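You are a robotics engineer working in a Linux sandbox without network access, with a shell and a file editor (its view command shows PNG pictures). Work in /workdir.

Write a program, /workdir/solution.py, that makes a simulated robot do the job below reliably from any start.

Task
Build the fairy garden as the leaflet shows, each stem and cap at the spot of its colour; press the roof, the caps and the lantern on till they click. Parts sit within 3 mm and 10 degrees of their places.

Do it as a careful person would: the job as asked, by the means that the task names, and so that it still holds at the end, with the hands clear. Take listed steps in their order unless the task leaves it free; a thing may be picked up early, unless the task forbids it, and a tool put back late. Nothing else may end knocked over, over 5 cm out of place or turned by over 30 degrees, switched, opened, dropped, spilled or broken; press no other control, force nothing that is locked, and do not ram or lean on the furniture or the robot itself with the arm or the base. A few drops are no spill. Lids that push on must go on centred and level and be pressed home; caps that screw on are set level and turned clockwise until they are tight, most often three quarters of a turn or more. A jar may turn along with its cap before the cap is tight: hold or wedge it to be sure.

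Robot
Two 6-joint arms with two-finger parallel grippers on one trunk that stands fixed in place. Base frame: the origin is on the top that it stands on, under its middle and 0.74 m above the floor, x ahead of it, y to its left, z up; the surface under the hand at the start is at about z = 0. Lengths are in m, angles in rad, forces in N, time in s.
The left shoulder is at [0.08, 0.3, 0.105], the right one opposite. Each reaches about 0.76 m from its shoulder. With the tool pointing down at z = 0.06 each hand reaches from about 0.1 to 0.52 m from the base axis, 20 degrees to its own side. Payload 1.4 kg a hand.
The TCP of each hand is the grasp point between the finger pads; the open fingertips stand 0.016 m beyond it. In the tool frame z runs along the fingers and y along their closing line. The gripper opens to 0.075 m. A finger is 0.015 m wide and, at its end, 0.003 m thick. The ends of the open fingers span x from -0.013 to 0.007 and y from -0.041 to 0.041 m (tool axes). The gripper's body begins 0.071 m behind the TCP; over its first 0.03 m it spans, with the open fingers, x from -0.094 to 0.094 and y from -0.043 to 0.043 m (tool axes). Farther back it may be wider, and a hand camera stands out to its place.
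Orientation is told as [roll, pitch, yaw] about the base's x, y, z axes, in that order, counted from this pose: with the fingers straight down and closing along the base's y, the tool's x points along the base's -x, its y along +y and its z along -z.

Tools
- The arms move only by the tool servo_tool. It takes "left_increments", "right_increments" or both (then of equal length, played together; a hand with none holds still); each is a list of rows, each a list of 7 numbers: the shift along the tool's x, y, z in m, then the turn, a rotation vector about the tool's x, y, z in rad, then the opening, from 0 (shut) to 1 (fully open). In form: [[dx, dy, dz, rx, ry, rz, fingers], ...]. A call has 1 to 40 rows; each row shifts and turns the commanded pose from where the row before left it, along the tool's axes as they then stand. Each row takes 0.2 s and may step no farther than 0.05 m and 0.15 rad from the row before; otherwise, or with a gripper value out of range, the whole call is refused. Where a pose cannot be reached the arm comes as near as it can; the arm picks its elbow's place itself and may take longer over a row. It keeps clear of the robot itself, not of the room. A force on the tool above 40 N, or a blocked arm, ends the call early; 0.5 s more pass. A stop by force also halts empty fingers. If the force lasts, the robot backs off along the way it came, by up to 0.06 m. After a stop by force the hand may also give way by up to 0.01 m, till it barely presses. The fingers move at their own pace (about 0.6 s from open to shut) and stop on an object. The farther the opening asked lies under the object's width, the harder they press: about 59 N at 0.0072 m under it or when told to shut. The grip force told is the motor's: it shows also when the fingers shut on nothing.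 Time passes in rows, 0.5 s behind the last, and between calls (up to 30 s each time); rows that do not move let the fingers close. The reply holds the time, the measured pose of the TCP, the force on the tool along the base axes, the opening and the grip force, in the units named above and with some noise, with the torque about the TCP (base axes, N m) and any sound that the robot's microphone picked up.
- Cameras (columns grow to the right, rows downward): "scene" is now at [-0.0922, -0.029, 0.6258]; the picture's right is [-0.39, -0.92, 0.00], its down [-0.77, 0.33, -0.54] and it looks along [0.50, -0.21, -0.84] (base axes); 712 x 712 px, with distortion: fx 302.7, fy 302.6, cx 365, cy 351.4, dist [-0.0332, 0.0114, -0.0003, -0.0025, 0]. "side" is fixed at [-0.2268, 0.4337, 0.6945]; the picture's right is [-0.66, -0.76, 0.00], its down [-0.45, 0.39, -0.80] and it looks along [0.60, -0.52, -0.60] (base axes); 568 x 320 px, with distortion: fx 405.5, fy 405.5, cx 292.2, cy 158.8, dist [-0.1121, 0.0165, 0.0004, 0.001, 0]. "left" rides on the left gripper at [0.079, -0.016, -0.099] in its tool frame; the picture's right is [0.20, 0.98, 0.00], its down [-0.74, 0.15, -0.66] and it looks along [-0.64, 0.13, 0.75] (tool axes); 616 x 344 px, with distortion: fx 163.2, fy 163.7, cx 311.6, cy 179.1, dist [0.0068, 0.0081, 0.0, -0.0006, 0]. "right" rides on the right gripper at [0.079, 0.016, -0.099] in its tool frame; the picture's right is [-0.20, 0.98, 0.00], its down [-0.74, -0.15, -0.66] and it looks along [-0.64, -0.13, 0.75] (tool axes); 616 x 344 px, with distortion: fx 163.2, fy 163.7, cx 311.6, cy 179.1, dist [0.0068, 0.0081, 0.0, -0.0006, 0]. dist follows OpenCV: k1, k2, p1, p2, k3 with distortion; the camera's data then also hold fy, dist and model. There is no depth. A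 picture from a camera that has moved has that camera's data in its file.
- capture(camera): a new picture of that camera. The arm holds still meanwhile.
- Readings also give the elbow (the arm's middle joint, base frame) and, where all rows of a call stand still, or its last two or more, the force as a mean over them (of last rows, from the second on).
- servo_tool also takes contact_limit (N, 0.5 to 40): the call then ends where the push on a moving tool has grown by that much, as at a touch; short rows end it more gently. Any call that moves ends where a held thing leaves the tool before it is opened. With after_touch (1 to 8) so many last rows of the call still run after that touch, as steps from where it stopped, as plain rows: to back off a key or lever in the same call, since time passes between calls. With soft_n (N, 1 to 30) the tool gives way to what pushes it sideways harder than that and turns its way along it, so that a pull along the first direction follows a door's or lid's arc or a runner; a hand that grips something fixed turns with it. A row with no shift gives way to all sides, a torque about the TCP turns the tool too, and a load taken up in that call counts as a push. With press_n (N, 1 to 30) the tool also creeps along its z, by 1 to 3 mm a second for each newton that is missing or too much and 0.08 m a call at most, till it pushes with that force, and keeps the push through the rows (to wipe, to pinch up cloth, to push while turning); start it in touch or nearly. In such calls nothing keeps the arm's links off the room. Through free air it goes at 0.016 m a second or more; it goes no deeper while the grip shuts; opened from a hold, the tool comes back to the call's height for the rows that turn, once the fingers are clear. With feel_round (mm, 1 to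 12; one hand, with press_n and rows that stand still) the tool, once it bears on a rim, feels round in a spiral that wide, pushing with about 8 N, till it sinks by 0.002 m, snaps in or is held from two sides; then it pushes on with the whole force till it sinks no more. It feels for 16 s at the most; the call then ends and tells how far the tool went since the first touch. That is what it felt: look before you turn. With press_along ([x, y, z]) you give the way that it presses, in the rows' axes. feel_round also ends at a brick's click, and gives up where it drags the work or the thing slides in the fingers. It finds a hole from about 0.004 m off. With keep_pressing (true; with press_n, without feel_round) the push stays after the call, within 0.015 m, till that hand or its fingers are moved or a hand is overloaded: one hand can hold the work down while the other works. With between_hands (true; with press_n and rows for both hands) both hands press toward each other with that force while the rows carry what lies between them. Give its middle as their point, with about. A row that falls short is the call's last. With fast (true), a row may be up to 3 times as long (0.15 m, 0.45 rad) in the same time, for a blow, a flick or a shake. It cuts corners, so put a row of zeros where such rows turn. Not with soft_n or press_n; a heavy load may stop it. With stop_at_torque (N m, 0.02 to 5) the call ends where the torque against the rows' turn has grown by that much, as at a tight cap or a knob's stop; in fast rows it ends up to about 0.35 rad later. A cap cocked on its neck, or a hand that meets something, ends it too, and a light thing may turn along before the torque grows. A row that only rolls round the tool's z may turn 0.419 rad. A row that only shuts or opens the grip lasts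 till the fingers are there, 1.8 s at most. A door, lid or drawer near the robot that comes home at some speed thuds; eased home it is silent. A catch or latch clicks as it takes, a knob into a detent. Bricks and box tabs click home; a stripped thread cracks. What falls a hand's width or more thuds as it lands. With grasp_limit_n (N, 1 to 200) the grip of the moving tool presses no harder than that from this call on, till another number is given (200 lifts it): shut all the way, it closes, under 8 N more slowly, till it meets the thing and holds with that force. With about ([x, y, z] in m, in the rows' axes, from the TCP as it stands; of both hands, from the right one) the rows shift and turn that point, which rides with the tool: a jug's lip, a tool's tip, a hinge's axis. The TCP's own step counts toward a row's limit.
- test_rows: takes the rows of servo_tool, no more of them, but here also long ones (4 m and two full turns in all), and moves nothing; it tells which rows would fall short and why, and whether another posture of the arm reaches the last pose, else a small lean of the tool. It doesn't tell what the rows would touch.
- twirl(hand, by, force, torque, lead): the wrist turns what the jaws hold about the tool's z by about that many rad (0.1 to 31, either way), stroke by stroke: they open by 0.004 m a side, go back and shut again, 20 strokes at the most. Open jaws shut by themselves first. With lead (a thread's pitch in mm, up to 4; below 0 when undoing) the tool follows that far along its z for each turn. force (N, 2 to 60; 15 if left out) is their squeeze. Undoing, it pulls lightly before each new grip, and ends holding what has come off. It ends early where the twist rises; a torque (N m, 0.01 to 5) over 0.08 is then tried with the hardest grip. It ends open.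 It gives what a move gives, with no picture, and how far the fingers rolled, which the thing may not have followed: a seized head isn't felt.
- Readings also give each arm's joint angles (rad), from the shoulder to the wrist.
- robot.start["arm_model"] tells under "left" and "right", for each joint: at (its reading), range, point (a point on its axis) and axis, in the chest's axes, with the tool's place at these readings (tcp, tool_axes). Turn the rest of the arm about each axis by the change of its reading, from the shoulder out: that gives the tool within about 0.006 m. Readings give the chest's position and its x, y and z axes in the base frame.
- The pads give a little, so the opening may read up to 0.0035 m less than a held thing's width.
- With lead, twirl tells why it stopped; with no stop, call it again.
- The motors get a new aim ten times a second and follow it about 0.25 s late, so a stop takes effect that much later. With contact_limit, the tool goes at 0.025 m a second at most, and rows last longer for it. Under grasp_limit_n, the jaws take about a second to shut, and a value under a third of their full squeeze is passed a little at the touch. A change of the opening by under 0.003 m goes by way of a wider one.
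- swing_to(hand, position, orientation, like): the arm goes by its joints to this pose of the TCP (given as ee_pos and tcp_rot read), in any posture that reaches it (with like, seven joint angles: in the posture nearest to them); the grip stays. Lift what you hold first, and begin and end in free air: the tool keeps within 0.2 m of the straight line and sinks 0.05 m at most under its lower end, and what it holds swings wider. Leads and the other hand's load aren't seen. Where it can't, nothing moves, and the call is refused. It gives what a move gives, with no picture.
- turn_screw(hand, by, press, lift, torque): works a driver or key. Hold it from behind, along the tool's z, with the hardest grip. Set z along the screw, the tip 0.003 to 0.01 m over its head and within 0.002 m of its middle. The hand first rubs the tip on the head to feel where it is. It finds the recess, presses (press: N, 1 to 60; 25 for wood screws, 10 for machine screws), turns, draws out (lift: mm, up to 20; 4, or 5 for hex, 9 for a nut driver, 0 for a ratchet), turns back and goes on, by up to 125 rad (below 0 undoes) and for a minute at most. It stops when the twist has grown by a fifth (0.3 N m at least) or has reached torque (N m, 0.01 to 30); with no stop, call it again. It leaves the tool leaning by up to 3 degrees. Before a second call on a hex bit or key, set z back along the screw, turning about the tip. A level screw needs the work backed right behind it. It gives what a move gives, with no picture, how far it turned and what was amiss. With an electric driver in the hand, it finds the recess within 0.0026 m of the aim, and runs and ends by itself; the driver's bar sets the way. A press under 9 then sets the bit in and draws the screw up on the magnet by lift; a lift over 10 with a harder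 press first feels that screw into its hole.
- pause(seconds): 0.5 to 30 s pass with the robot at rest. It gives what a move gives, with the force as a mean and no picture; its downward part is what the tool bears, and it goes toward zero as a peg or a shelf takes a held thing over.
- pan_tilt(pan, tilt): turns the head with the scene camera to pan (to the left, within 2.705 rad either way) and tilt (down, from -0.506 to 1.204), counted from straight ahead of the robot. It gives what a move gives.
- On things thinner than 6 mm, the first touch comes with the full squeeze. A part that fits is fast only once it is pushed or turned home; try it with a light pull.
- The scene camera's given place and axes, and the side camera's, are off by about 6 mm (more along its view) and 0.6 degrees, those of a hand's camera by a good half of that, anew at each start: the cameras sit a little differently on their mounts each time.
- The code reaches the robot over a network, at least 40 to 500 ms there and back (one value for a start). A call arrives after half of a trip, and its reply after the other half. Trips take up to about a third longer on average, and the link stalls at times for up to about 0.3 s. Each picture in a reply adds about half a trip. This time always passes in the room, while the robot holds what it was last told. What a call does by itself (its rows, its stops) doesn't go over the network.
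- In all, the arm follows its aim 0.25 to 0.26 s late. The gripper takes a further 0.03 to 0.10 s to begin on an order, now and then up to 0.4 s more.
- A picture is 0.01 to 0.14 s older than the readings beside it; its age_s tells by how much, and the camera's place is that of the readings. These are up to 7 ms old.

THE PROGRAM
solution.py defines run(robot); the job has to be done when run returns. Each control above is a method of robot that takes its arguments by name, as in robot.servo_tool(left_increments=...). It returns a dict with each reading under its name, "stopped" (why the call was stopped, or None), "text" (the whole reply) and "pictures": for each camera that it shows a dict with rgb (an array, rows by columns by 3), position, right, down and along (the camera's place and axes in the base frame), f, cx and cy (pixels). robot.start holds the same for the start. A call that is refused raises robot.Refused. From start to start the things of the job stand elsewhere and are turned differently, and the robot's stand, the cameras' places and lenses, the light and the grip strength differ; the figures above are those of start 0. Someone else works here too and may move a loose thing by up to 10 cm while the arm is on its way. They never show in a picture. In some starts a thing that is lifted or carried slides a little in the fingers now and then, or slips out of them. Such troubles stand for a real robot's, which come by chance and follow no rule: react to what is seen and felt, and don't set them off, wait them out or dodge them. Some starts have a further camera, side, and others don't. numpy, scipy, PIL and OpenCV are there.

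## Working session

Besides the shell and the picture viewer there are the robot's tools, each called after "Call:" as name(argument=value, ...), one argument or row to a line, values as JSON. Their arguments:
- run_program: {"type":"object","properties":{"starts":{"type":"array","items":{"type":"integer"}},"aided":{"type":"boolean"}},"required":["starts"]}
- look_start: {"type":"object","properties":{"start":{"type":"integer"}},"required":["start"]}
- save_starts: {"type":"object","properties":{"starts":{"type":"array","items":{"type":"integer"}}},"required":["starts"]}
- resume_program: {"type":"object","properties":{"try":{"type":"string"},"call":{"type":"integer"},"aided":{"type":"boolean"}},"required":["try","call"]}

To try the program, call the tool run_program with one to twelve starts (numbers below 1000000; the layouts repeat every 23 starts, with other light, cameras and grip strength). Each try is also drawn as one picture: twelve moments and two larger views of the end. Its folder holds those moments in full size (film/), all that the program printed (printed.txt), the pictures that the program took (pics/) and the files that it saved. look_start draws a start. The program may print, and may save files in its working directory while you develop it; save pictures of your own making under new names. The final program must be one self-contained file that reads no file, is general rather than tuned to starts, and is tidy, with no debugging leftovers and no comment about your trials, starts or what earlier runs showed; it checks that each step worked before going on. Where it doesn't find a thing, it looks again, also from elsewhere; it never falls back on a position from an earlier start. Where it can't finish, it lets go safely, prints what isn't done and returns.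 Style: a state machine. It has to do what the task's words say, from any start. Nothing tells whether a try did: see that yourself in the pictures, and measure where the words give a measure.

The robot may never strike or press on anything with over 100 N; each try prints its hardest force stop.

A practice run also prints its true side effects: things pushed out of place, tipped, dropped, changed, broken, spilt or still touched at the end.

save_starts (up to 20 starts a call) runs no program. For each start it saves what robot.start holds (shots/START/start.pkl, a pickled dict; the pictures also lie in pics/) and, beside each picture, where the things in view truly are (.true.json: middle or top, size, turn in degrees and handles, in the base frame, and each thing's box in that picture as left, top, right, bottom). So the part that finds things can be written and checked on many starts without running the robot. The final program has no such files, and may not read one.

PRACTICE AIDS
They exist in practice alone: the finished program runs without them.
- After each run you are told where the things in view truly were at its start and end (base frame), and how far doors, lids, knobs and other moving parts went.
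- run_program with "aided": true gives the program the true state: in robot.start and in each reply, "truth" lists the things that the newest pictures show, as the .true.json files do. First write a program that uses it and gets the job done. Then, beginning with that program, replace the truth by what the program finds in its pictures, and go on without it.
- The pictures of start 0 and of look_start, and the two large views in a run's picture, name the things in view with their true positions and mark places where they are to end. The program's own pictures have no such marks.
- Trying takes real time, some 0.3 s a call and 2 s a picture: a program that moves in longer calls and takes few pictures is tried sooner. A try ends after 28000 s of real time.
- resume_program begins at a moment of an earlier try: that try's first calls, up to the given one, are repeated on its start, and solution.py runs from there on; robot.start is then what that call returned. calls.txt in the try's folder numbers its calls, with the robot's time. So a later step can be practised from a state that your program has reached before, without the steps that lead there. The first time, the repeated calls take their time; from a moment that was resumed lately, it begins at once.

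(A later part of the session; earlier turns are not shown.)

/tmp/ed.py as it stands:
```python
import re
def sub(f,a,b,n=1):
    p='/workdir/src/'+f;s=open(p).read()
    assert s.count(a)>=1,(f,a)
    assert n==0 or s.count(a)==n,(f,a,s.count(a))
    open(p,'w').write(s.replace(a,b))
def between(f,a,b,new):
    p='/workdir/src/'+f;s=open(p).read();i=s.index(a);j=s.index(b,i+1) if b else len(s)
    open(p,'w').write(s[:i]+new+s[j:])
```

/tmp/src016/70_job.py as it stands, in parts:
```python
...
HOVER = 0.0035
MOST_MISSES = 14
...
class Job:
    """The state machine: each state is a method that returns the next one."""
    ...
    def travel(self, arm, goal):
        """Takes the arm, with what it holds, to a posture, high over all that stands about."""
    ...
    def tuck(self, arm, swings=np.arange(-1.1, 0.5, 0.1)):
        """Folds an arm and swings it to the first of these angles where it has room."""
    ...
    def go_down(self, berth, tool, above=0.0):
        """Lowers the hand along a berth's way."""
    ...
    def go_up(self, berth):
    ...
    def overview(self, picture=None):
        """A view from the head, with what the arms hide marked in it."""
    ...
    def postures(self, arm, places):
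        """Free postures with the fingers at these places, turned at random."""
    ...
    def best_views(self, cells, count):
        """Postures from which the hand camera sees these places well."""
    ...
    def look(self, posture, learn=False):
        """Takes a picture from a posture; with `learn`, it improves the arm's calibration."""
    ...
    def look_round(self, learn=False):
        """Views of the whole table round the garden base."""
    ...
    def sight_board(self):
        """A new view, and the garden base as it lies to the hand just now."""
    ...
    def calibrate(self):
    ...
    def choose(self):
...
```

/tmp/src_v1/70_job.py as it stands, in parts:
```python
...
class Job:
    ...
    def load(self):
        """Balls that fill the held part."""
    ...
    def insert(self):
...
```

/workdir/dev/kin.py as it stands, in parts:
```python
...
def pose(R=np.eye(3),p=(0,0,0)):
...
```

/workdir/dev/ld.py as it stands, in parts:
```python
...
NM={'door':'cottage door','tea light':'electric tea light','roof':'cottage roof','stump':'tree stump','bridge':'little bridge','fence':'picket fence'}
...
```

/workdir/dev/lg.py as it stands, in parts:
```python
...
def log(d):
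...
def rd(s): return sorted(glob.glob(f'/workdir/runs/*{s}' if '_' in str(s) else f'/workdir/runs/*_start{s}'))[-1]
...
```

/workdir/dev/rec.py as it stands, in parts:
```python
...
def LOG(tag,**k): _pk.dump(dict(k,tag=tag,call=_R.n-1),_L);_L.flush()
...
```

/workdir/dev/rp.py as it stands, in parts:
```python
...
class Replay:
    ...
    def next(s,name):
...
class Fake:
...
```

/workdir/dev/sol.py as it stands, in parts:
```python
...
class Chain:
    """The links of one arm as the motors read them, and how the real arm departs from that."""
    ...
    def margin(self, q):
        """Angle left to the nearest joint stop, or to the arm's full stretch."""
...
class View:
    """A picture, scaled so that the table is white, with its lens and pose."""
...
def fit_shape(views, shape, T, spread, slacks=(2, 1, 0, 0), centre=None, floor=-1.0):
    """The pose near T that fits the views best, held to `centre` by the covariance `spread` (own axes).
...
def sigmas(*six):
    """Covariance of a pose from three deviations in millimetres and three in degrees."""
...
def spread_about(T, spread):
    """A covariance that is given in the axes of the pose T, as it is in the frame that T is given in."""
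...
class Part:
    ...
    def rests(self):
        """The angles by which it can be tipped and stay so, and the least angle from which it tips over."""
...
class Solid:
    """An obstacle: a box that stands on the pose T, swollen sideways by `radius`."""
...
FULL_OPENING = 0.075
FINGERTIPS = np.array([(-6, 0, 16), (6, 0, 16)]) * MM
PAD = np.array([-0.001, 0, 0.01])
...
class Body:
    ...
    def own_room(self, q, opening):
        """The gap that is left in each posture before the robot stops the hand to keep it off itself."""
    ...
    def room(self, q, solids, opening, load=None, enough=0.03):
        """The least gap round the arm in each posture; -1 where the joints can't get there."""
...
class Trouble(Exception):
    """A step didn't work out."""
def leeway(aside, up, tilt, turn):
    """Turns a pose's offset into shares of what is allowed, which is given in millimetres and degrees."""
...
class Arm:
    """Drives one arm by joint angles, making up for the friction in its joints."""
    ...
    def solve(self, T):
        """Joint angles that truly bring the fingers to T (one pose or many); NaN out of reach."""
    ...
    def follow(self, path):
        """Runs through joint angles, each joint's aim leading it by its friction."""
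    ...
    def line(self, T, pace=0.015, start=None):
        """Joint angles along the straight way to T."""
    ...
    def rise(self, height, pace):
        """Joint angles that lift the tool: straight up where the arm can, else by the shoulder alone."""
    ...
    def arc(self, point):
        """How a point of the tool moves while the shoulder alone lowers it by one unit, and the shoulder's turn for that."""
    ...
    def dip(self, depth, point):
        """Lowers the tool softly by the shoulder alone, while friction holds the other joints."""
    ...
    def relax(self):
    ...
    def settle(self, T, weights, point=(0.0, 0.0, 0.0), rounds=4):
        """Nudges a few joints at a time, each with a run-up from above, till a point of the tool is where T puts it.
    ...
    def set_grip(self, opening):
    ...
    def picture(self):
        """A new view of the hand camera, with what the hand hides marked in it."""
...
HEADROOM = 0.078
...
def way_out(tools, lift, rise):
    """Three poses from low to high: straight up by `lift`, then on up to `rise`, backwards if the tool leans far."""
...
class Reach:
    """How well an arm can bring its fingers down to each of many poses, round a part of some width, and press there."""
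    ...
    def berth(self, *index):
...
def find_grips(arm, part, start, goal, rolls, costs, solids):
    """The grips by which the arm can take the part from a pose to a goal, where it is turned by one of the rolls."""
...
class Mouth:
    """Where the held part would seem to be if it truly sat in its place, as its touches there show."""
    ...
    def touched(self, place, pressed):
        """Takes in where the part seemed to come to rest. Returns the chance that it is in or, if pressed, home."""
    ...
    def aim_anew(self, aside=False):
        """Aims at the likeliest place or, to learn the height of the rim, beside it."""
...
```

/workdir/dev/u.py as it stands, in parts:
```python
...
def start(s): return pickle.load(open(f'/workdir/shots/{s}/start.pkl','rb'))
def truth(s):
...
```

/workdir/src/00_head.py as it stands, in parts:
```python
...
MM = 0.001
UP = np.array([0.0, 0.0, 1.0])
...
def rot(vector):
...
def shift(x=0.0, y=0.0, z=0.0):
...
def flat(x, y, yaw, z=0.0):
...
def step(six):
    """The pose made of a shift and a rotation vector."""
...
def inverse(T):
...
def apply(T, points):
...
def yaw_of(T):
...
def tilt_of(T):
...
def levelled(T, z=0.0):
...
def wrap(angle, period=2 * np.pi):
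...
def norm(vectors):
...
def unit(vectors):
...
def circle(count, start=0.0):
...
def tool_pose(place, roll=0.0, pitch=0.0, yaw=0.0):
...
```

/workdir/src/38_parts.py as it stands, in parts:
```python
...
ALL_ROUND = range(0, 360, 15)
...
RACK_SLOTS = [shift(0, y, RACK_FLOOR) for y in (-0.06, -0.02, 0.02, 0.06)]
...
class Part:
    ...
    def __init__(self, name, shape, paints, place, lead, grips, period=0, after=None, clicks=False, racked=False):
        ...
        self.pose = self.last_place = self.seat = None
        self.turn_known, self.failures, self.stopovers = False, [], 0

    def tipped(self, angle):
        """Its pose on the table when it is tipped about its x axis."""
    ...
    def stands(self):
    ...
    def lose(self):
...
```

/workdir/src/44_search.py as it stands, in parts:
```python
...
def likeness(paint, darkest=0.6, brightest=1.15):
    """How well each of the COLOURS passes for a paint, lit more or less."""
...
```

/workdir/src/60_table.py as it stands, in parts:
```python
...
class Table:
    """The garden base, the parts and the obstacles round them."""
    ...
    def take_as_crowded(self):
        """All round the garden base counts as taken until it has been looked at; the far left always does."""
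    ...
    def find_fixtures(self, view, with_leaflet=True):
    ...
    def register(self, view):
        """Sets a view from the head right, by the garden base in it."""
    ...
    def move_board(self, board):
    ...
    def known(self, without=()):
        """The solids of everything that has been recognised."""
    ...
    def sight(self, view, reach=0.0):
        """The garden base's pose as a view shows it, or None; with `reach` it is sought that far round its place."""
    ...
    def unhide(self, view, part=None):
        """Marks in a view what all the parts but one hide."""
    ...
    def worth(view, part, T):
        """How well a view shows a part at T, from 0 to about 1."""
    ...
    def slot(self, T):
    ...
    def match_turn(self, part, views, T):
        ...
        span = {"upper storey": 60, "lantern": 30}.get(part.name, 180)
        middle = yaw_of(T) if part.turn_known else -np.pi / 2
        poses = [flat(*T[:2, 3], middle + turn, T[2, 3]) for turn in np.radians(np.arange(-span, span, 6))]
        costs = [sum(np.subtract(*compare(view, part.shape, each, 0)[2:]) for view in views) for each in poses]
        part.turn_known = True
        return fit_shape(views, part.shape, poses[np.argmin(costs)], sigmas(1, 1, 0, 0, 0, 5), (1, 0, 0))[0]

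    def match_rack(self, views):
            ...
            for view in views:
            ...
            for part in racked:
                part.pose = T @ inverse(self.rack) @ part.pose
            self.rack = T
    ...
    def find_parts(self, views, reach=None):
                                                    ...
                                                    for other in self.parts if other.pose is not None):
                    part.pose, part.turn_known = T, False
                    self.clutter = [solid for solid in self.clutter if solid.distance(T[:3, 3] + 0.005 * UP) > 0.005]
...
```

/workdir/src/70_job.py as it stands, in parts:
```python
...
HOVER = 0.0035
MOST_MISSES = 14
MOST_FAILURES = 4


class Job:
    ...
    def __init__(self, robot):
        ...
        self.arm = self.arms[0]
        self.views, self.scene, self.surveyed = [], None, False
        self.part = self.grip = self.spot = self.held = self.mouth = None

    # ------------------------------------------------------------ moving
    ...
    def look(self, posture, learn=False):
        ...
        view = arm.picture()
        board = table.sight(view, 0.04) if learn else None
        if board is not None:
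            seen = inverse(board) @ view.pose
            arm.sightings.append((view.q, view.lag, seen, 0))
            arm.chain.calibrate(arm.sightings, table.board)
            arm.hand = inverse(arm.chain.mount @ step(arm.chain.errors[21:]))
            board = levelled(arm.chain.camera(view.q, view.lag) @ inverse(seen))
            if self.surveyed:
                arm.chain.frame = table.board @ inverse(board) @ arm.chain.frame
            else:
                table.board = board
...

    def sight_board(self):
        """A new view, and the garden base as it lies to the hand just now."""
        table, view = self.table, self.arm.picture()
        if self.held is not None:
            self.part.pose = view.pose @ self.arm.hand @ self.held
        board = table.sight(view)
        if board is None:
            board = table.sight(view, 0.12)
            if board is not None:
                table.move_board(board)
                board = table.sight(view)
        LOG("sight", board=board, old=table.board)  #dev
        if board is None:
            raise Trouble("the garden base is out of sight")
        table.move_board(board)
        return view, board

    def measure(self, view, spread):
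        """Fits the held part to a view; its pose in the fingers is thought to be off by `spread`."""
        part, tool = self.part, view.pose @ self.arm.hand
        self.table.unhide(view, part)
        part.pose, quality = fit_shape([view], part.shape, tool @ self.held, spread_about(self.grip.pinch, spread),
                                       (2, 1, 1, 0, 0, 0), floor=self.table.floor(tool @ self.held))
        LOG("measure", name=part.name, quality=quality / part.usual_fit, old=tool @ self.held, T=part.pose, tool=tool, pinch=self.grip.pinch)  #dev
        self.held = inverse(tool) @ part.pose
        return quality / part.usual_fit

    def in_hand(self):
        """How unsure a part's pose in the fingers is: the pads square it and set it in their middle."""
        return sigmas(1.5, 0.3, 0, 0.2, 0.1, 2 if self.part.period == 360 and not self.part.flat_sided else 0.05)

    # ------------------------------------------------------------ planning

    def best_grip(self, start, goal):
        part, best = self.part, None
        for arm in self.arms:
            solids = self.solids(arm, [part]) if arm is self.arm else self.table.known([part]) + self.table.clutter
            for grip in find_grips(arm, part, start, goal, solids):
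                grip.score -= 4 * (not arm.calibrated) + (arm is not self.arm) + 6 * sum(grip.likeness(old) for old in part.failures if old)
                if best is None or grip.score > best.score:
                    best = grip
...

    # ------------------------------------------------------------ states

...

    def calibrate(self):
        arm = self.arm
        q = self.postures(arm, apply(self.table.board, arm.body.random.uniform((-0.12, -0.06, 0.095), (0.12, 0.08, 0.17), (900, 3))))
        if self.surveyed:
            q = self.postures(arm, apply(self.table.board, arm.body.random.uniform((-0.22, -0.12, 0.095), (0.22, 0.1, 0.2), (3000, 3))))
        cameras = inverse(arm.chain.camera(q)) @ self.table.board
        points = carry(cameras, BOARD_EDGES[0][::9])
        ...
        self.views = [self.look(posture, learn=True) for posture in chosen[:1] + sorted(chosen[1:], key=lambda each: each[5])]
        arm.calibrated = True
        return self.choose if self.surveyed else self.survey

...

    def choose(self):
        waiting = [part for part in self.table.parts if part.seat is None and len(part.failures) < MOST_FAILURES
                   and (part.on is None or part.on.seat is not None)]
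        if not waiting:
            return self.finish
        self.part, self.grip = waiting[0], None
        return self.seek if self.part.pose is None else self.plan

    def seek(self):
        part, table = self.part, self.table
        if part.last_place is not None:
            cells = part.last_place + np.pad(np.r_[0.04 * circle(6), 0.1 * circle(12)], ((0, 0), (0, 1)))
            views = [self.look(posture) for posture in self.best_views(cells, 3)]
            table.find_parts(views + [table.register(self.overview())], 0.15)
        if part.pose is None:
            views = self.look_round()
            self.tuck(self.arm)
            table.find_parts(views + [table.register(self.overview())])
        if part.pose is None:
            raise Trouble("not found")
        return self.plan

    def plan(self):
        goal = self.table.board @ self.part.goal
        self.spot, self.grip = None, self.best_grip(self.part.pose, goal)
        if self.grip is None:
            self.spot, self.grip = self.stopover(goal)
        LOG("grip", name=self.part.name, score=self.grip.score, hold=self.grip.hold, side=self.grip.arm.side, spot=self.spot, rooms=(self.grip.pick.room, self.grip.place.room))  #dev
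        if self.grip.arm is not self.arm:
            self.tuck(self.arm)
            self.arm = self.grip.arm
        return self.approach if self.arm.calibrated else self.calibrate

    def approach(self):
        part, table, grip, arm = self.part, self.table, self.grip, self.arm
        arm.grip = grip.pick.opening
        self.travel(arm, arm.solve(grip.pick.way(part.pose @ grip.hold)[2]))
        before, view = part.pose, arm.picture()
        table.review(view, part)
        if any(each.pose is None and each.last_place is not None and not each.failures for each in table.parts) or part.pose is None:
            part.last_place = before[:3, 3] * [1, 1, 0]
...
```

```bash
cd /workdir && cat > /tmp/e5.py <<'E'
import sys;sys.path.insert(0,'/tmp')
from ed import *
sub('38_parts.py','self.turn_known, self.failures, self.stopovers = False, [], 0','self.failures, self.moves = [], 0')
sub('60_table.py','''        middle = yaw_of(T) if part.turn_known else -np.pi / 2
        poses = [flat(*T[:2, 3], middle + turn, T[2, 3]) for turn''','''        poses = [T @ flat(0, 0, turn) for turn''')
sub('60_table.py','''        part.turn_known = True
''','')
sub('60_table.py','part.pose, part.turn_known = T, False','part.pose = T')
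J='70_job.py'
sub(J,'''MOST_MISSES = 14
MOST_FAILURES = 4
''','''MOST_MISSES = 22
MOST_ATTEMPTS = 9
''')
sub(J,'''        self.views, self.scene, self.surveyed = [], None, False
        self.part = self.grip = self.spot = self.held = self.mouth = None
''','''        self.views, self.scene, self.surveyed, self.setbacks = [], None, False, 0
        self.part = self.grip = self.spot = self.held = self.mouth = self.board = None
''')
sub(J,'''        board = table.sight(view, 0.04) if learn else None
        if board is not None:
            seen = inverse(board) @ view.pose
            arm.sightings.append((view.q, view.lag, seen, 0))
''','''        board = table.sight(view, 0.04) if learn else None
        if board is None and not arm.calibrated:
            board = table.sight(view, 0.12)
        if board is not None:
            seen, spell = inverse(board) @ view.pose, arm.sightings[-1][3] if arm.sightings else 0
            if arm.sightings and norm(between(table.board, board)[:2]) > 0.012 + 0.03 / len(arm.sightings):
                spell += 1
                table.move_board(board)
            arm.sightings.append((view.q, view.lag, seen, spell))
''')
between(J,'    def sight_board','    # ------------------------------------------------------------ states','''    def sight_board(self):
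        """A new view; notes the garden base as it lies to the hand just now."""
        table, view = self.table, self.arm.picture()
        if self.held is not None:
            self.part.pose = view.pose @ self.arm.hand @ self.held
        board = table.sight(view)
        if board is None:
            board = table.sight(view, 0.12)
            if board is not None:
                table.move_board(board)
                board = table.sight(view)
        LOG("sight", board=board, old=table.board)  #dev
        if board is None:
            raise Trouble("the garden base is out of sight")
        table.move_board(board)
        self.board = board
        return view

    def fit_held(self, view, spread, slacks=(2, 1, 1, 0, 0, 0)):
        """The held part's pose in the fingers as a view shows it, if it may be off by `spread`, and how well it fits."""
        part, tool = self.part, view.pose @ self.arm.hand
        self.table.unhide(view, part)
        T, quality = fit_shape([view], part.shape, tool @ self.held, spread_about(self.grip.pinch, spread), slacks,
                               floor=self.table.floor(tool @ self.held))
        LOG("measure", name=part.name, quality=quality / part.usual_fit, old=tool @ self.held, T=T, tool=tool, pinch=self.grip.pinch, loose=len(slacks) > 6)  #dev
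        return inverse(tool) @ T, quality / part.usual_fit

    def in_hand(self):
        """How unsure a part's pose in the fingers is: the pads square it and set it in their middle."""
        return sigmas(1.8, 0.3, 0.9, 0.2, 0.1, 2 if self.part.period == 360 and not self.part.flat_sided else 0.05)

    def check_held(self, view):
        """Measures the held part again, and makes sure that it hasn't slid or tipped far in the fingers."""
        near, quality = self.fit_held(view, self.in_hand())
        far, best = self.fit_held(view, sigmas(5, 0.3, 5, 0.2, 15, 0.05), (5, 4, 3, 3, 2, 2, 1, 1, 0, 0))
        slide = between(near @ self.grip.pinch, far @ self.grip.pinch)
        self.held = near
        if best > 1.1 * quality + 0.05 and (norm(slide[:3]) > 0.004 or norm(slide[3:]) > 0.08):
            self.held = far
            raise Trouble("it has slid in the fingers")

    def sits(self, part, view):
        """Whether a view shows a part in its place in the garden."""
        self.table.unhide(view, part)
        seat = self.board @ part.seat
        T, quality = fit_shape([view], part.shape, seat, sigmas(3, 3, 0, 0.3, 0.3, 3 * bool(part.period)),
                               (2, 1, 1, 0, 0), floor=self.table.floor(part.pose))
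        LOG("verify", name=part.name, quality=quality / part.usual_fit, T=T, old=seat, clicked=self.arm.clicked, worth=self.table.worth(view, part, seat), pinch=self.grip and self.grip.pinch)  #dev
        return quality > 0.35 * part.usual_fit and norm(between(seat, T)[:3]) < 0.005

    def missing(self, parts, count):
        """Looks at seated parts from several sides; returns those that no good view shows in their places."""
        table, verdicts = self.table, {part: [] for part in parts}
        for posture in self.best_views(np.array([apply(part.pose, part.middle) for part in parts]), count):
            self.travel(self.arm, posture)
            try:
                view = self.sight_board()
            except Trouble:
                continue
            for part in parts:
                table.unhide(view, part)
                if table.worth(view, part, part.pose) > 0.3:
                    verdicts[part].append(self.sits(part, view))
        return [part for part in parts if len(verdicts[part]) > 1 and not any(verdicts[part])]

    # ------------------------------------------------------------ planning

    def best_grip(self, part, start, goal, rolls, costs=0.0, without=()):
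        """The best grip of either arm that takes a part from a pose to a goal, or None."""
        best = None
        for arm in self.arms:
            solids = self.solids(arm, [part, *without]) if arm is self.arm else self.table.known([part, *without]) + self.table.clutter
            for grip in find_grips(arm, part, start, goal, rolls, costs + np.zeros(len(rolls)), solids):
                grip.score -= 4 * (not arm.calibrated) + (arm is not self.arm) + 6 * sum(grip.likeness(old) for old in part.failures if old)
                if best is None or grip.score > best.score:
                    best = grip
        return best

    def last_grip(self, part, start):
        """The best grip that takes a part from a pose to its place in the garden, or None."""
        return self.best_grip(part, start, self.table.board @ part.goal, part.rolls)

    def stopover(self, part):
        """A free spot where a part is easier to take, stood up if it has fallen, and the grip that takes it there."""
        tilt, best = tilt_of(part.pose), (-np.inf, None, None)
        angles = [0] if part.stands() else np.r_[np.linspace(0, 0.75 * part.brink, 4), part.rests[(0 < part.rests) & (part.rests < tilt - 0.1)]]
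        turns = [(turn, angle) for turn in np.radians(ALL_ROUND) for angle in np.union1d(angles, np.negative(angles))]
        rolls = np.array([flat(0, 0, turn) @ part.tipped(angle) for turn, angle in turns])
        costs = [3 * abs(wrap(turn, np.radians(part.period or 15))) + 20 * abs(angle) for turn, angle in turns]
        for number, place in enumerate(self.table.free_spots(part)[:10]):
            spot = flat(*place, yaw_of(self.table.board))
            grip = self.best_grip(part, part.pose, spot, rolls, costs)
            if grip:
                onward = self.last_grip(part, levelled(spot @ grip.roll))
                best = max(best, (grip.score + (onward.score if onward else -50), spot, grip), key=lambda each: each[0])
            if best[0] > -20 - 5 * number:
                break
        return best[1:]

    def goal(self, board):
        """The pose to which the part is being brought."""
        return (board @ self.part.goal if self.spot is None else self.spot) @ self.grip.roll

''')
between(J,'    def calibrate(self','        cameras = inverse','''    def calibrate(self):
        arm = self.arm
        extent = np.array([0.22, 0.11, 0.05] if self.surveyed else [0.12, 0.07, 0.035])
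        places = arm.body.random.uniform(-extent, extent, (int(10000 * extent[0]), 3)) + (0.095 + extent[2]) * UP
        q = self.postures(arm, apply(self.table.board, places))
''')
sub(J,'''        arm.calibrated = True
''','''        if len(arm.sightings) < 5:
            raise Trouble("the garden base is out of sight")
        arm.calibrated = True
''')
between(J,'    def choose(self',None,'''    def choose(self):
        for parts in self.table.steps:
            waiting = [part for part in parts if part.seat is None and len(part.failures) + part.moves < MOST_ATTEMPTS
                       and (part.after is None or part.after.seat is not None)]
            if waiting:
                self.part, self.grip, self.setbacks = min(waiting, key=lambda part: len(part.failures)), None, 0
                return self.seek if self.part.pose is None else self.plan
        self.part = self.grip = None
        return self.inspect

    def seek(self):
        table = self.table
        places = [part.last_place for part in table.parts if part.pose is None and part.last_place is not None]
        if places:
            ring = np.pad(np.r_[0.04 * circle(6), 0.1 * circle(12)], ((0, 0), (0, 1)))
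            views = [self.look(posture) for posture in self.best_views(np.concatenate([ring + place for place in places]), 3)]
            table.find_parts(views + [table.register(self.overview())], 0.16)
        if self.part.pose is None:
            views = self.look_round()
            self.tuck(self.arm)
            table.find_parts(views + [table.register(self.overview())])
        if self.part.pose is None:
            self.part.moves += 2
            raise Trouble("not found")
        return self.plan

    def plan(self):
        part = self.part
        self.spot, self.grip = None, self.last_grip(part, part.pose) if part.stands() or part.racked else None
        if self.grip is None:
            self.spot, self.grip = self.stopover(part)
        return self.make_room if self.grip is None else self.get_ready

    def make_room(self):
        """Moves the nearest loose part away, if it is such parts that keep the fingers off."""
        part = self.part
        loose = [other for other in self.table.parts if other is not part and other.pose is not None and other.seat is None]
        loose.sort(key=lambda other: norm(other.pose[:3, 3] - part.pose[:3, 3]))
        if part.failures:
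            for other in loose[:3]:
                self.spot, self.grip = self.stopover(other)
                if self.grip:
                    self.part, part.moves = other, part.moves + 1
                    return self.get_ready
        raise Trouble("no way to grip it")

    def get_ready(self):
        LOG("grip", name=self.part.name, score=self.grip.score, hold=self.grip.hold, side=self.grip.arm.side, spot=self.spot, rooms=(self.grip.pick.room, self.grip.place.room), roll=self.grip.roll, start=self.part.pose)  #dev
        if self.grip.arm is not self.arm:
            self.tuck(self.arm)
            self.arm = self.grip.arm
        return self.approach if self.arm.calibrated else self.calibrate

    def approach(self):
        part, table, grip, arm = self.part, self.table, self.grip, self.arm
        arm.grip = grip.pick.opening
        self.travel(arm, arm.solve(grip.pick.way(part.pose @ grip.hold)[2]))
        before, view = part.pose, arm.picture()
        if not table.review(view, part):
            part.moves += 0.5
            return self.seek if part.moves < MOST_ATTEMPTS else self.choose
        if part.period and not part.flat_sided and part.stands():
            table.unhide(view, part)
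            part.pose = table.match_turn(part, [view], part.pose)
        LOG("above", name=part.name, T=part.pose, old=before)  #dev
        change = between(before, part.pose)
        if norm(change[:3]) > 0.008 or norm(change[3:]) > 0.15:
            part.moves += 0.5
            return self.plan if part.moves < MOST_ATTEMPTS else self.choose
        return self.grasp

    def grasp(self):
        part, grip, arm = self.part, self.grip, self.arm
        tool = part.pose @ grip.hold
        self.go_down(grip.pick, tool, 0.001)
        if arm.settle(tool, leeway(1.2, 1, 0.7, 1.2), PAD, 5) > 3:
            raise Trouble("the fingers don't get round it")
        arm.set_grip(0)
        LOG("grasp", name=part.name, old=tool, tool=arm.tool(), opening=arm.opening)  #dev
        if not -0.006 < arm.opening - grip.width < 0.004 or arm.opening < 0.001:
            raise Trouble("not gripped")
        view = arm.picture()
        tool, pinch = view.pose @ arm.hand, part.pose @ grip.pinch
        squared = between(pinch, tool @ inverse(grip.hold) @ grip.pinch) * [0, 1, 0, 1, 0, part.flat_sided or part.period == 60]
        self.held = inverse(tool) @ pinch @ step(squared) @ inverse(grip.pinch)
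        self.held, _ = self.fit_held(view, self.in_hand())
        self.go_up(grip.pick)
        return self.carry

    def carry(self):
        part, grip, arm = self.part, self.grip, self.arm
        self.travel(arm, arm.solve(grip.place.way(self.goal(self.table.board) @ inverse(self.held))[2]))
        if self.spot is not None:
            return self.set_down
        before, view = self.table.board, self.sight_board()
        if norm(between(before, self.board)[:2]) > 0.012:
            return self.carry
        self.check_held(view)
        self.mouth, arm.clicked = Mouth(part, unit(part.pose[:3, 3] - view.pose[:3, 3]) @ self.board[:3, :3]), False
        self.go_down(grip.place, self.goal(self.board) @ inverse(self.held), part.lead + HOVER + 0.001)
        return self.align

    def hover(self, rounds):
        """Holds the part so that the shoulder will lower it onto the likeliest place of its peg, ring or slot."""
        part, arm, foot = self.part, self.arm, self.held[:3, 3]
        way, turn = arm.arc(foot)
        slant = np.eye(6)
        slant[:2, 2] = way[:2]
        weights = leeway(0.55 * part.play / MM, 1.5, 1, 0.5 if part.flat_sided else 2) @ slant
        touching = arm.line(self.goal(self.board @ shift(*self.mouth.aim + part.lead * UP)) @ inverse(self.held))[-1]
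        return arm.settle(arm.tool(touching - HOVER * turn), weights, foot, rounds)

    def offset(self):
        """Where the held part seems to be from its goal, in the garden base's axes."""
        return (inverse(self.board @ self.part.goal) @ self.arm.tool() @ self.held)[:3, 3]

    def height(self):
        """How far the held part is over its goal."""
        return self.offset()[2] - self.mouth.aim[2]

    def align(self):
        self.hover(2)
        view = self.sight_board()
        if self.mouth.misses == 0:
            self.held, _ = self.fit_held(view, self.in_hand() / 100)
        left = self.hover(4)
        LOG("align", left=left)  #dev
        return self.probe

    def probe(self):
        part, arm, foot = self.part, self.arm, self.held[:3, 3]
        depth = np.clip(7 / (arm.chain.STIFFNESS @ arm.arc(foot)[1] ** 2), 0.004, 0.0065)
        landing = self.offset() + (self.height() - part.lead) * arm.arc(foot)[0] @ self.board[:3, :3]  #dev
        for _ in range(2):
            arm.dip(max(self.height() - part.lead, 0) + depth, foot)
            sunk = part.lead - self.height()
            LOG("probe", name=part.name, sunk=sunk, n=self.mouth.misses, landing=landing, at=self.offset(), force=arm.force, aim=self.mouth.aim, part=inverse(self.board) @ arm.tool() @ self.held, pinch=self.grip.pinch)  #dev
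            if sunk > 0.0045 or arm.clicked:
                return self.press
            if sunk < 0.0015:
                break
        self.sight_board()
        chance = self.mouth.touched(self.offset(), False)
        LOG("touch", at=self.offset(), chance=chance, lead=part.lead)  #dev
        if chance > 0.35:
            return self.press
        self.mouth.aim_anew()
        return self.back_off

    def back_off(self):
        arm = self.arm
        lift = self.part.lead + HOVER + 0.001 - self.height()
        arm.follow(arm.rise(lift, 0.004) if lift > 0.008 else [arm.q - lift * arm.arc(self.held[:3, 3])[1]])
        if self.mouth.misses >= MOST_MISSES:
            raise Trouble("it doesn't go in")
        return self.align

    def press(self):
        part, arm = self.part, self.arm
        if self.height() > 0.0015 and not arm.clicked:
            arm.follow(arm.line(shift(z=-self.height()) @ arm.tool(arm.q), 0.003))
        for force in (7, 12, 18, 25) if part.clicks else (5, 10):
            if arm.clicked or force > 12 and self.height() > 0.003 or force == 10 and self.height() < 0.0005:
                break
            arm.push(force, self.held[:3, 3])
            LOG("press", name=part.name, asked=force, force=arm.force, at=self.offset(), clicked=arm.clicked)  #dev
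        arm.relax()
        if arm.clicked:
            return self.release
        self.held, _ = self.fit_held(self.sight_board(), self.in_hand() / 4)
        chance = self.mouth.touched(self.offset(), True)
        LOG("seated", at=self.offset(), chance=chance)  #dev
        if chance > 0.75 and not part.clicks:
            return self.release
        self.mouth.aim_anew(aside=0.1 < chance < 0.75)
        return self.back_off

    def set_down(self):
        arm, tool = self.arm, self.goal(self.table.board) @ inverse(self.held)
        self.go_down(self.grip.place, tool, HOVER)
        arm.settle(shift(z=HOVER) @ tool, leeway(4, 2, 1, 4), PAD)
        arm.dip(arm.tool()[2, 3] - tool[2, 3] + 0.003, PAD)
        return self.release

    def release(self):
        part, table, arm = self.part, self.table, self.arm
        if self.spot is None:
            part.pose, part.seat = self.goal(table.board), part.goal @ self.grip.roll
        else:
            part.pose, part.moves = levelled(arm.tool() @ self.held), part.moves + 0.5
            if tilt_of(self.grip.roll) > 0.1:
                part.lose()
        self.held = None
        arm.set_grip(self.grip.place.opening)
        self.go_up(self.grip.place)
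        return self.verify if self.spot is None else self.choose

    def verify(self):
        if not self.sits(self.part, self.sight_board()) and self.missing([self.part], 3):
            self.part.lose()
            raise Trouble("it isn't in its place")
        return self.choose

    def recover(self):
        """After a trouble: lifts the hand out, and goes on by what it still holds."""
        part, arm = self.part, self.arm
        if self.held is not None:
            arm.set_grip(0)
            if arm.opening < 0.001:
                part.pose, self.held = arm.tool() @ self.held, None
                part.lose()
        if self.held is None and arm.grip == 0:
            arm.set_grip(min(arm.opening + 0.012, FULL_OPENING))
        lowest = apply(arm.tool(), FINGERTIPS if self.held is None else apply(self.held, part.cloud))[:, 2].min()
        arm.follow(arm.rise(max(HEADROOM - lowest, 0.015), 0.008))
        return self.find_room if not self.surveyed else self.choose if self.held is None else self.put_aside

    def put_aside(self):
        part, grip, solids = self.part, self.grip, self.solids(self.arm, [self.part])
        turns = np.radians(ALL_ROUND)
        for place in self.table.free_spots(part)[self.setbacks - 1:]:
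            spots = np.array([flat(*place, yaw_of(self.table.board) + turn) for turn in turns])
            reach = Reach(self.arm, spots @ grip.roll @ inverse(self.held), grip.width, grip.place.lift, 0, solids)
            best = np.argmax(reach.score - abs(wrap(turns)))
            if np.isfinite(reach.score[best]):
                self.spot, grip.place = spots[best], reach.berth(best)
                return self.carry
        return self.let_go

    def let_go(self):
        """The last resort: lowers the held part on the spot till it bears on something, and opens the fingers."""
        part, arm = self.part, self.arm
        for _ in range(40):
            before = arm.tool()[2, 3]
            arm.dip(0.006, PAD)
            if before - arm.tool()[2, 3] < 0.003:
                break
        part.pose, self.held = arm.tool() @ self.held, None
        part.lose()
        return self.recover

    def inspect(self):
        self.arm.grip = FULL_OPENING
        seated = [part for part in self.table.parts if part.seat is not None]
        gone = self.missing(seated, 4) if seated and not self.setbacks else []
        for part in gone:
            part.lose()
            part.failures.append(None)
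        return self.choose if gone else self.finish

    def finish(self):
        self.tuck(self.arm)
        return self.report

    def report(self):
        left = [part.name for part in self.table.parts if part.seat is None]
        print("not done: " + ", ".join(left) if left else "the garden is built")

    def after_trouble(self, trouble):
        """The state that follows one that has failed."""
        LOG("trouble", text=str(trouble))  #dev
        print(f"{self.part.name if self.part else 'garden'}: {trouble}")
        self.setbacks += 1
        if self.part:
            self.part.failures.append(self.grip)
        return self.report if self.setbacks > 7 else self.let_go if self.setbacks > 4 and self.held is not None else self.recover


def run(robot):
    job = Job(robot)
    state = job.find_room
    while state:
        LOG("state", state=state.__name__, name=job.part and job.part.name)  #dev
        try:
            state = state()
        except (Trouble, robot.Refused, ValueError) as trouble:
            if isinstance(trouble, ValueError): import traceback; print(traceback.format_exc()[-400:])  #dev
            state = job.after_trouble(trouble)
''')
E
python3 /tmp/e5.py; ./build.sh rec.py; cd dev; cat > bench.py <<'E'
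# planning benchmark with an ideal robot: python3 bench.py layouts seed
from lg import *
import traceback
def layout(k):
    f=f'/workdir/dev/lay/{k}.pkl'
    if os.path.exists(f): return pickle.load(open(f,'rb'))
    if k<12 or glob.glob(f'/workdir/runs/*_start{115+k}'):
        from job import job
        L=log(rd(115+k));c=[e for e in L if e['tag']=='grip'][0]['call'];J,_,m=job(115+k,c);T=J.table
        cv=lambda s:(s.pose,*s.half[:2],s.radius,s.half[2],-s.half[2])
        D=dict(board=T.board,rack=T.rack,fix={a:cv(s) for a,s in T.fixtures.items()},cl=[cv(s) for s in T.clutter],P=[p.pose for p in T.parts],err=J.arm.chain.errors)
        os.makedirs('/workdir/dev/lay',exist_ok=True);pickle.dump(D,open(f,'wb'));return D
    tr=truth(k);P=lambda t,z=0:flat(*t['centre'][:2],np.radians(t['yaw']),z)
    T=Table();T.board=P([t for t in tr if t['name']=='garden base'][0]);T.take_as_crowded();T.find_fixtures(View(start(k)['pictures']['scene']))
    poses=[]
    for p in T.parts:
        t=next((t for t in tr if t['name']==NM.get(p.name,p.name)),None)
        if t: tr.remove(t)
        poses.append(t and P(t,.005*p.racked))
    return dict(board=T.board,rack=poses[0]@inverse(RACK_SLOTS[0]),fix={a:(s.pose,*s.half[:2],s.radius,s.half[2],-s.half[2]) for a,s in T.fixtures.items()},cl=[],P=poses,err=Chain.USUAL)
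Arm.FRICTION=Arm.FRICTION*0;Arm.DROOP=Arm.DROOP*0
sol.fit_shape=lambda views,shape,T,*a,**k:(T,.6)
_sg=Arm.set_grip
def setup(k,seed=0):
    D=layout(k);R=Fake(k);J=Job(R);Tb=J.table;rng=np.random.default_rng(seed*100+k)
    M=shift(*rng.uniform(-.025,.025,2)) if seed else np.eye(4)
    Tb.board=M@D['board'];Tb.rack=M@D['rack'];Tb.fixtures={a:Solid(M@s[0],*s[1:]) for a,s in D['fix'].items()};Tb.clutter=[Solid(M@s[0],*s[1:]) for s in D['cl']]
    for p,T in zip(Tb.parts,D['P']):
        if T is None: p.moves=99
        else: p.pose=M@T@flat(0,0,rng.uniform(-.5,.5)*(seed>0)*(not p.racked))
    J.arm.chain.errors=D['err'].copy();J.arm.hand=inverse(J.arm.chain.mount@step(D['err'][21:]))
    J.surveyed=J.arm.calibrated=True
    J.tuck(J.arms[1],[-1.0]);J.tuck(J.arm)
    Tb.review=lambda *a:True;Tb.match_turn=lambda p,v,T:T;Tb.sight=lambda v,r=0:Tb.board
    def cal(): J.arm.calibrated=True;return J.approach
    J.calibrate=cal;J.missing=lambda *a:[]
    def f(s,o): R.r[s.side+'_opening']=o or J.grip.width;_sg(s,o)
    Arm.set_grip=f
    def push(s,*a): s.clicked=True
    Arm.push=push
    for a in J.arms: a.mark_hand=lambda v:None
    return J,R
def play(J,R,tag=''):
    st=J.choose;t=time.process_time();out=''
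    sol.print=lambda *a:None
    while st:
        if st==J.grasp:
            g=J.grip;p=np.arcsin(g.hold[2,0])
            if J.spot is not None or g.score<-14 or p<-.55 or J.arm.side=='left': out+=f" [{J.part.name} {J.arm.side[0]}{g.score:.0f} p{p:.2f}{' STOP' if J.spot is not None else ''}]"
        try: st=st()
        except Trouble as e: out+=f" !{J.part and J.part.name} {st.__name__} {e}";st=J.after_trouble(e)
    print(tag,'cpu %.0f'%(time.process_time()-t),out,'LEFT',[p.name for p in J.table.parts if p.seat is None and p.moves<99],flush=True)
if __name__=='__main__':
    for k in eval(sys.argv[1]):
        for seed in eval(sys.argv[2]) if sys.argv[2:] else [0]: play(*setup(k,seed),f'{k}/{seed}')
E
export OMP_NUM_THREADS=1 OPENBLAS_NUM_THREADS=1; (timeout 570 python3 bench.py "range(0,23,2)" > /tmp/b0.txt 2>&1 &  timeout 570 python3 bench.py "range(1,23,2)" > /tmp/b1.txt 2>&1; wait); cat /tmp/b0.txt /tmp/b1.txt | cut -c1-700
```

```text
0/0 cpu 6  [roof r-10 p-0.60] [blue cap r-11 p-0.60] LEFT []
2/0 cpu 5  [lamp post r-10 p-0.60] [blue cap r-12 p-0.75] [stump r-17 p-0.75] LEFT []
4/0 cpu 6  [blue cap r-10 p-0.60] [stump r-9 p-0.60] LEFT []
6/0 cpu 7  [door l-12 p-0.05] [tea light l-6 p-0.15] [lower storey l-6 p-0.15] [upper storey l-6 p-0.15] [roof l-7 p-0.30] [chimney pot l-9 p-0.45] [short stem r-20 p-0.75] [stump r-17 p-0.75] [bridge r-10 p-0.05 STOP] [fence l-9 p0.00] [fence l-9 p0.05] !fence release out of reach [fence l-11 p-0.30] LEFT []
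8/0 cpu 7  [yellow cap l-17 p0.15 STOP] LEFT []
10/0 cpu 6  [stump r-10 p-0.60] LEFT []
12/0 cpu 4  [roof r-9 p-0.60] [short stem r-9 p-0.60] [stump r-11 p-0.60] LEFT []
14/0 cpu 4  [roof r-9 p-0.60] [stump r-8 p-0.60] LEFT []
16/0 cpu 4  [short stem r-11 p-0.75] [stump r-14 p-0.75] LEFT []
18/0 cpu 6  [roof r-8 p-0.60] [stump r-12 p-0.75] [bridge r-7 p-0.05 STOP] LEFT []
20/0 cpu 4  LEFT []
22/0 cpu 4  [roof r-9 p-0.60] [stump r-19 p-0.75] LEFT []
1/0 cpu 7  [short stem r-11 p-0.60] [blue cap r-15 p-0.60] LEFT []
3/0 cpu 17  [door l-12 p-0.05] [tea light l-6 p-0.15] [lower storey l-6 p-0.15] [upper storey l-6 p-0.15] [roof l-8 p-0.45] [chimney pot l-9 p-0.45] [short stem r-11 p-0.60] !bridge make_room no way to grip it [fence r-12 p-0.50 STOP] [fence r-6 p-0.05 STOP] [fence r-7 p-0.05 STOP] [fence r-7 p-0.05 STOP] [fence r-7 p-0.05 STOP] [fence r-7 p-0.05 STOP] [fence r-7 p-0.05 STOP] [fence r-7 p-0.05 STOP] [fence l-7 p-0.05] [fence r-18 p-0.55] LEFT ['bridge']
5/0 cpu 6  [roof r-11 p-0.75] LEFT []
7/0 cpu 5  [stump r-14 p-0.75] LEFT ['lantern']
9/0 cpu 15  !tea light make_room no way to grip it [bridge r-6 p-0.05 STOP] [bridge r-7 p0.00 STOP] [bridge r-7 p0.00 STOP] [bridge r-7 p0.00 STOP] [bridge r-7 p0.00 STOP] [bridge r-7 p0.00 STOP] [bridge r-7 p0.00 STOP] [bridge r-7 p0.00 STOP] [blue cap r-12 p-0.75] [stump r-10 p-0.75] LEFT ['tea light', 'lower storey', 'upper storey', 'roof', 'chimney pot']
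11/0 cpu 6  [stump r-10 p-0.60] LEFT []
13/0 cpu 60  [tea light r-5 p0.00 STOP] [tea light r-5 p0.00 STOP] [tea light r-5 p0.00 STOP] [tea light r-5 p0.00 STOP] [tea light r-5 p0.00 STOP] [tea light r-5 p0.00 STOP] [tea light r-5 p0.00 STOP] [tea light r-5 p0.00 STOP] [tea light r-5 p0.00 STOP] [tea light r-5 p0.00 STOP] [tea light r-5 p0.00 STOP] [tea light r-5 p0.00 STOP] [tea light r-5 p0.00 STOP] [tea light r-5 p0.00 STOP] [tea light r-5 p0.00 STOP] [tea light r-5 p0.00 STOP] [tea light r-5 p0.00 STOP] [tea light r-5 p0.00 STOP] !tall stem make_room no way to grip it [stump r-9 p-0.60 STOP] [stump r-8 p-0.60 STOP] [stump r-8 p-0.60 STOP] [stump r-8 p-0.60 STOP] [stump r-8 p-0.60 STOP] [stump r-8 p-0.60 STOP] [stump r-8 p-0.60 
15/0 cpu 4  [stump r-11 p-0.60] LEFT []
17/0 cpu 4  [stump r-9 p-0.60] LEFT []
19/0 cpu 4  [stump r-10 p-0.60] LEFT []
21/0 cpu 4  [roof r-11 p-0.75] [short stem r-12 p-0.75] LEFT []
```

```bash
cd /workdir/dev; export OMP_NUM_THREADS=1 OPENBLAS_NUM_THREADS=1; cat > t44.py <<'E'
from bench import *
for k,name in ((3,'bridge'),(9,'tea light')):
    J,R=setup(k);p=[p for p in J.table.parts if p.name==name][0];print(k,name,p.pose[:3,3],np.degrees(yaw_of(p.pose)))
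    S=J.table.known([p])+J.table.clutter
    for arm in J.arms:
      for turns,w,tips in p.grips:
        res=[]
        par=[(t,pi,le) for t in turns for pi in np.arange(-1.05,.91,.15) for le in np.arange(-.75,.76,.15)]
        H=[]
        for t,pi,le in par:
            T=flat(0,0,np.radians(t))@pose(rot([le,0,0]))@tool_pose(0,0,pi)@shift(*-PAD);H.append(shift(z=tips*MM+.006)@T)
        q=arm.solve(way_out(p.pose@np.array(H),.03,.078));m=arm.chain.margin(q);ok=m[0]>0
        own=arm.body.own_room(q[:,ok],w*MM+.01);r=arm.body.room(q[:,ok],S,w*MM+.01);P=np.array(par)[ok];m=m[:,ok]
        print(arm.side,w,ok.sum())
        for le in np.arange(0,.76,.15):
            s=np.flatnonzero(abs(abs(P[:,2])-le)<.01)
            if len(s): i=s[r[:2,s].min(0).argmax()];print('  ',P[i].round(2),'margin',m[:,i].round(2),'own',own[:,i].round(3),'room',r[:,i].round(3))
J,R=setup(13);print({a:s.pose[:3,3] for a,s in J.table.fixtures.items()},J.table.board[:3,3])
print([p.name for p in setup(7)[0].table.parts if p.pose is None])
E
python3 t44.py
```

```text
3 bridge [ 0.1435 -0.3543  0.    ] -115.25136858764195
right 20 217
   [180.    0.9   0. ] margin [ 0.38  0.23 -0.07] own [ 0.004 -0.001  0.012] room [-0.004 -0.001 -1.   ]
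   [180.     0.75   0.15] margin [ 0.36  0.21 -0.04] own [0.004 0.004 0.022] room [ 0.004  0.004 -1.   ]
   [180.     0.45   0.3 ] margin [ 0.33  0.18 -0.03] own [0.009 0.011 0.024] room [ 0.008  0.011 -1.   ]
   [180.     0.15   0.45] margin [ 0.27  0.13 -0.08] own [0.021 0.018 0.009] room [ 0.007  0.015 -1.   ]
   [180.     0.15   0.6 ] margin [ 0.21  0.07 -0.14] own [0.025 0.024 0.03 ] room [ 0.005  0.008 -1.   ]
   [180.     0.3    0.75] margin [ 0.16  0.03 -0.21] own [0.026 0.024 0.03 ] room [ 0.004  0.016 -1.   ]
right 56 190
   [90.   0.6  0. ] margin [ 0.32  0.19 -0.03] own [0.001 0.001 0.02 ] room [-0.  0. -1.]
   [90.    0.6  -0.15] margin [ 0.31  0.19 -0.04] own [0.003 0.003 0.023] room [-0.003  0.003 -1.   ]
   [90.    0.45 -0.3 ] margin [0.37 0.23 0.02] own [0.001 0.003 0.026] room [-0.006  0.003 -1.   ]
   [90.    0.3  -0.45] margin [0.4  0.26 0.04] own [-0.003  0.005  0.03 ] room [-0.01   0.005  0.03 ]
   [90.    0.15 -0.6 ] margin [0.41 0.27 0.02] own [-0.006  0.005  0.03 ] room [-0.014  0.005 -1.   ]
   [90.    0.   -0.75] margin [ 0.4   0.25 -0.03] own [-0.002 -0.002  0.024] room [-0.017 -0.002 -1.   ]
left 20 22
   [ 0.   -1.05  0.  ] margin [0.12 0.1  0.24] own [-0.013 -0.011  0.03 ] room [-0.026 -0.011  0.03 ]
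   [ 0.   -1.05 -0.15] margin [0.07 0.05 0.17] own [0.004 0.005 0.03 ] room [-0.025  0.005  0.03 ]
   [ 0.   -1.05  0.3 ] margin [0.22 0.2  0.38] own [-0.042 -0.032  0.024] room [-0.042 -0.032  0.024]
   [ 0.   -1.05  0.45] margin [0.27 0.25 0.45] own [-0.053 -0.04   0.019] room [-0.053 -0.04   0.019]
   [ 0.   -1.05  0.6 ] margin [0.31 0.29 0.5 ] own [-0.059 -0.051  0.014] room [-0.059 -0.051  0.014]
   [ 0.   -1.05  0.75] margin [0.34 0.33 0.55] own [-0.059 -0.059  0.011] room [-0.059 -0.059  0.011]
left 56 38
   [90.   -1.05 -0.3 ] margin [0.06 0.04 0.11] own [-0.083 -0.067 -0.044] room [-0.083 -0.067 -0.062]
   [90.   -0.75 -0.45] margin [0.07 0.04 0.13] own [-0.051 -0.044 -0.042] room [-0.051 -0.044 -0.042]
   [90.  -0.6 -0.6] margin [0.12 0.1  0.2 ] own [-0.039 -0.039 -0.036] room [-0.039 -0.039 -0.036]
   [90.   -0.6  -0.75] margin [0.21 0.19 0.34] own [-0.038 -0.038 -0.034] room [-0.038 -0.038 -0.034]
9 tea light [ 0.1413 -0.3214  0.    ] -90.0000000021352
right 34 2442
   [30.   0.6  0. ] margin [ 0.36  0.22 -0.  ] own [0.015 0.013 0.021] room [ 0.008  0.013 -1.   ]
   [45.    0.3  -0.15] margin [0.41 0.26 0.05] own [ 0.014  0.009 -0.004] room [ 0.006  0.009 -0.004]
   [45.    0.15 -0.3 ] margin [0.4  0.26 0.04] own [ 0.005  0.003 -0.003] room [ 0.003  0.003 -0.003]
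   [105.     0.     0.45] margin [0.37 0.22 0.01] own [ 0.002  0.001 -0.001] room [ 0.     0.001 -1.   ]
   [90.   0.   0.6] margin [ 0.35  0.2  -0.03] own [-0.002  0.006  0.013] room [-0.003  0.006 -1.   ]
   [300.     0.    -0.75] margin [ 0.2   0.05 -0.17] own [ 0.003 -0.004  0.03 ] room [-0.005 -0.004 -1.   ]
left 34 473
   [330.   -0.9   0. ] margin [0.11 0.08 0.15] own [-0.019 -0.017  0.027] room [-0.019 -0.017  0.027]
   [345.    -0.9   -0.15] margin [0.15 0.12 0.22] own [-0.012 -0.012  0.019] room [-0.012 -0.012  0.019]
   [345.   -0.9  -0.3] margin [0.11 0.08 0.17] own [-0.01  -0.01   0.027] room [-0.01  -0.01   0.027]
   [ 0.   -0.9  -0.45] margin [0.19 0.17 0.3 ] own [-0.008 -0.008  0.023] room [-0.008 -0.008  0.023]
   [15.   -0.75 -0.6 ] margin [0.18 0.15 0.27] own [-0.007 -0.007  0.014] room [-0.007 -0.007  0.014]
   [60.   -0.15 -0.75] margin [0.09 0.06 0.13] own [-0.003 -0.003  0.012] room [-0.005 -0.003  0.012]
{'far left': array([0.6145, 0.286 , 0.0438]), 'wall': array([ 0.252, -0.978,  0.5  ]), 'leaflet': array([ 0.5219, -0.4103,  0.0451])} [ 0.319 -0.384  0.   ]
['lamp post']
```

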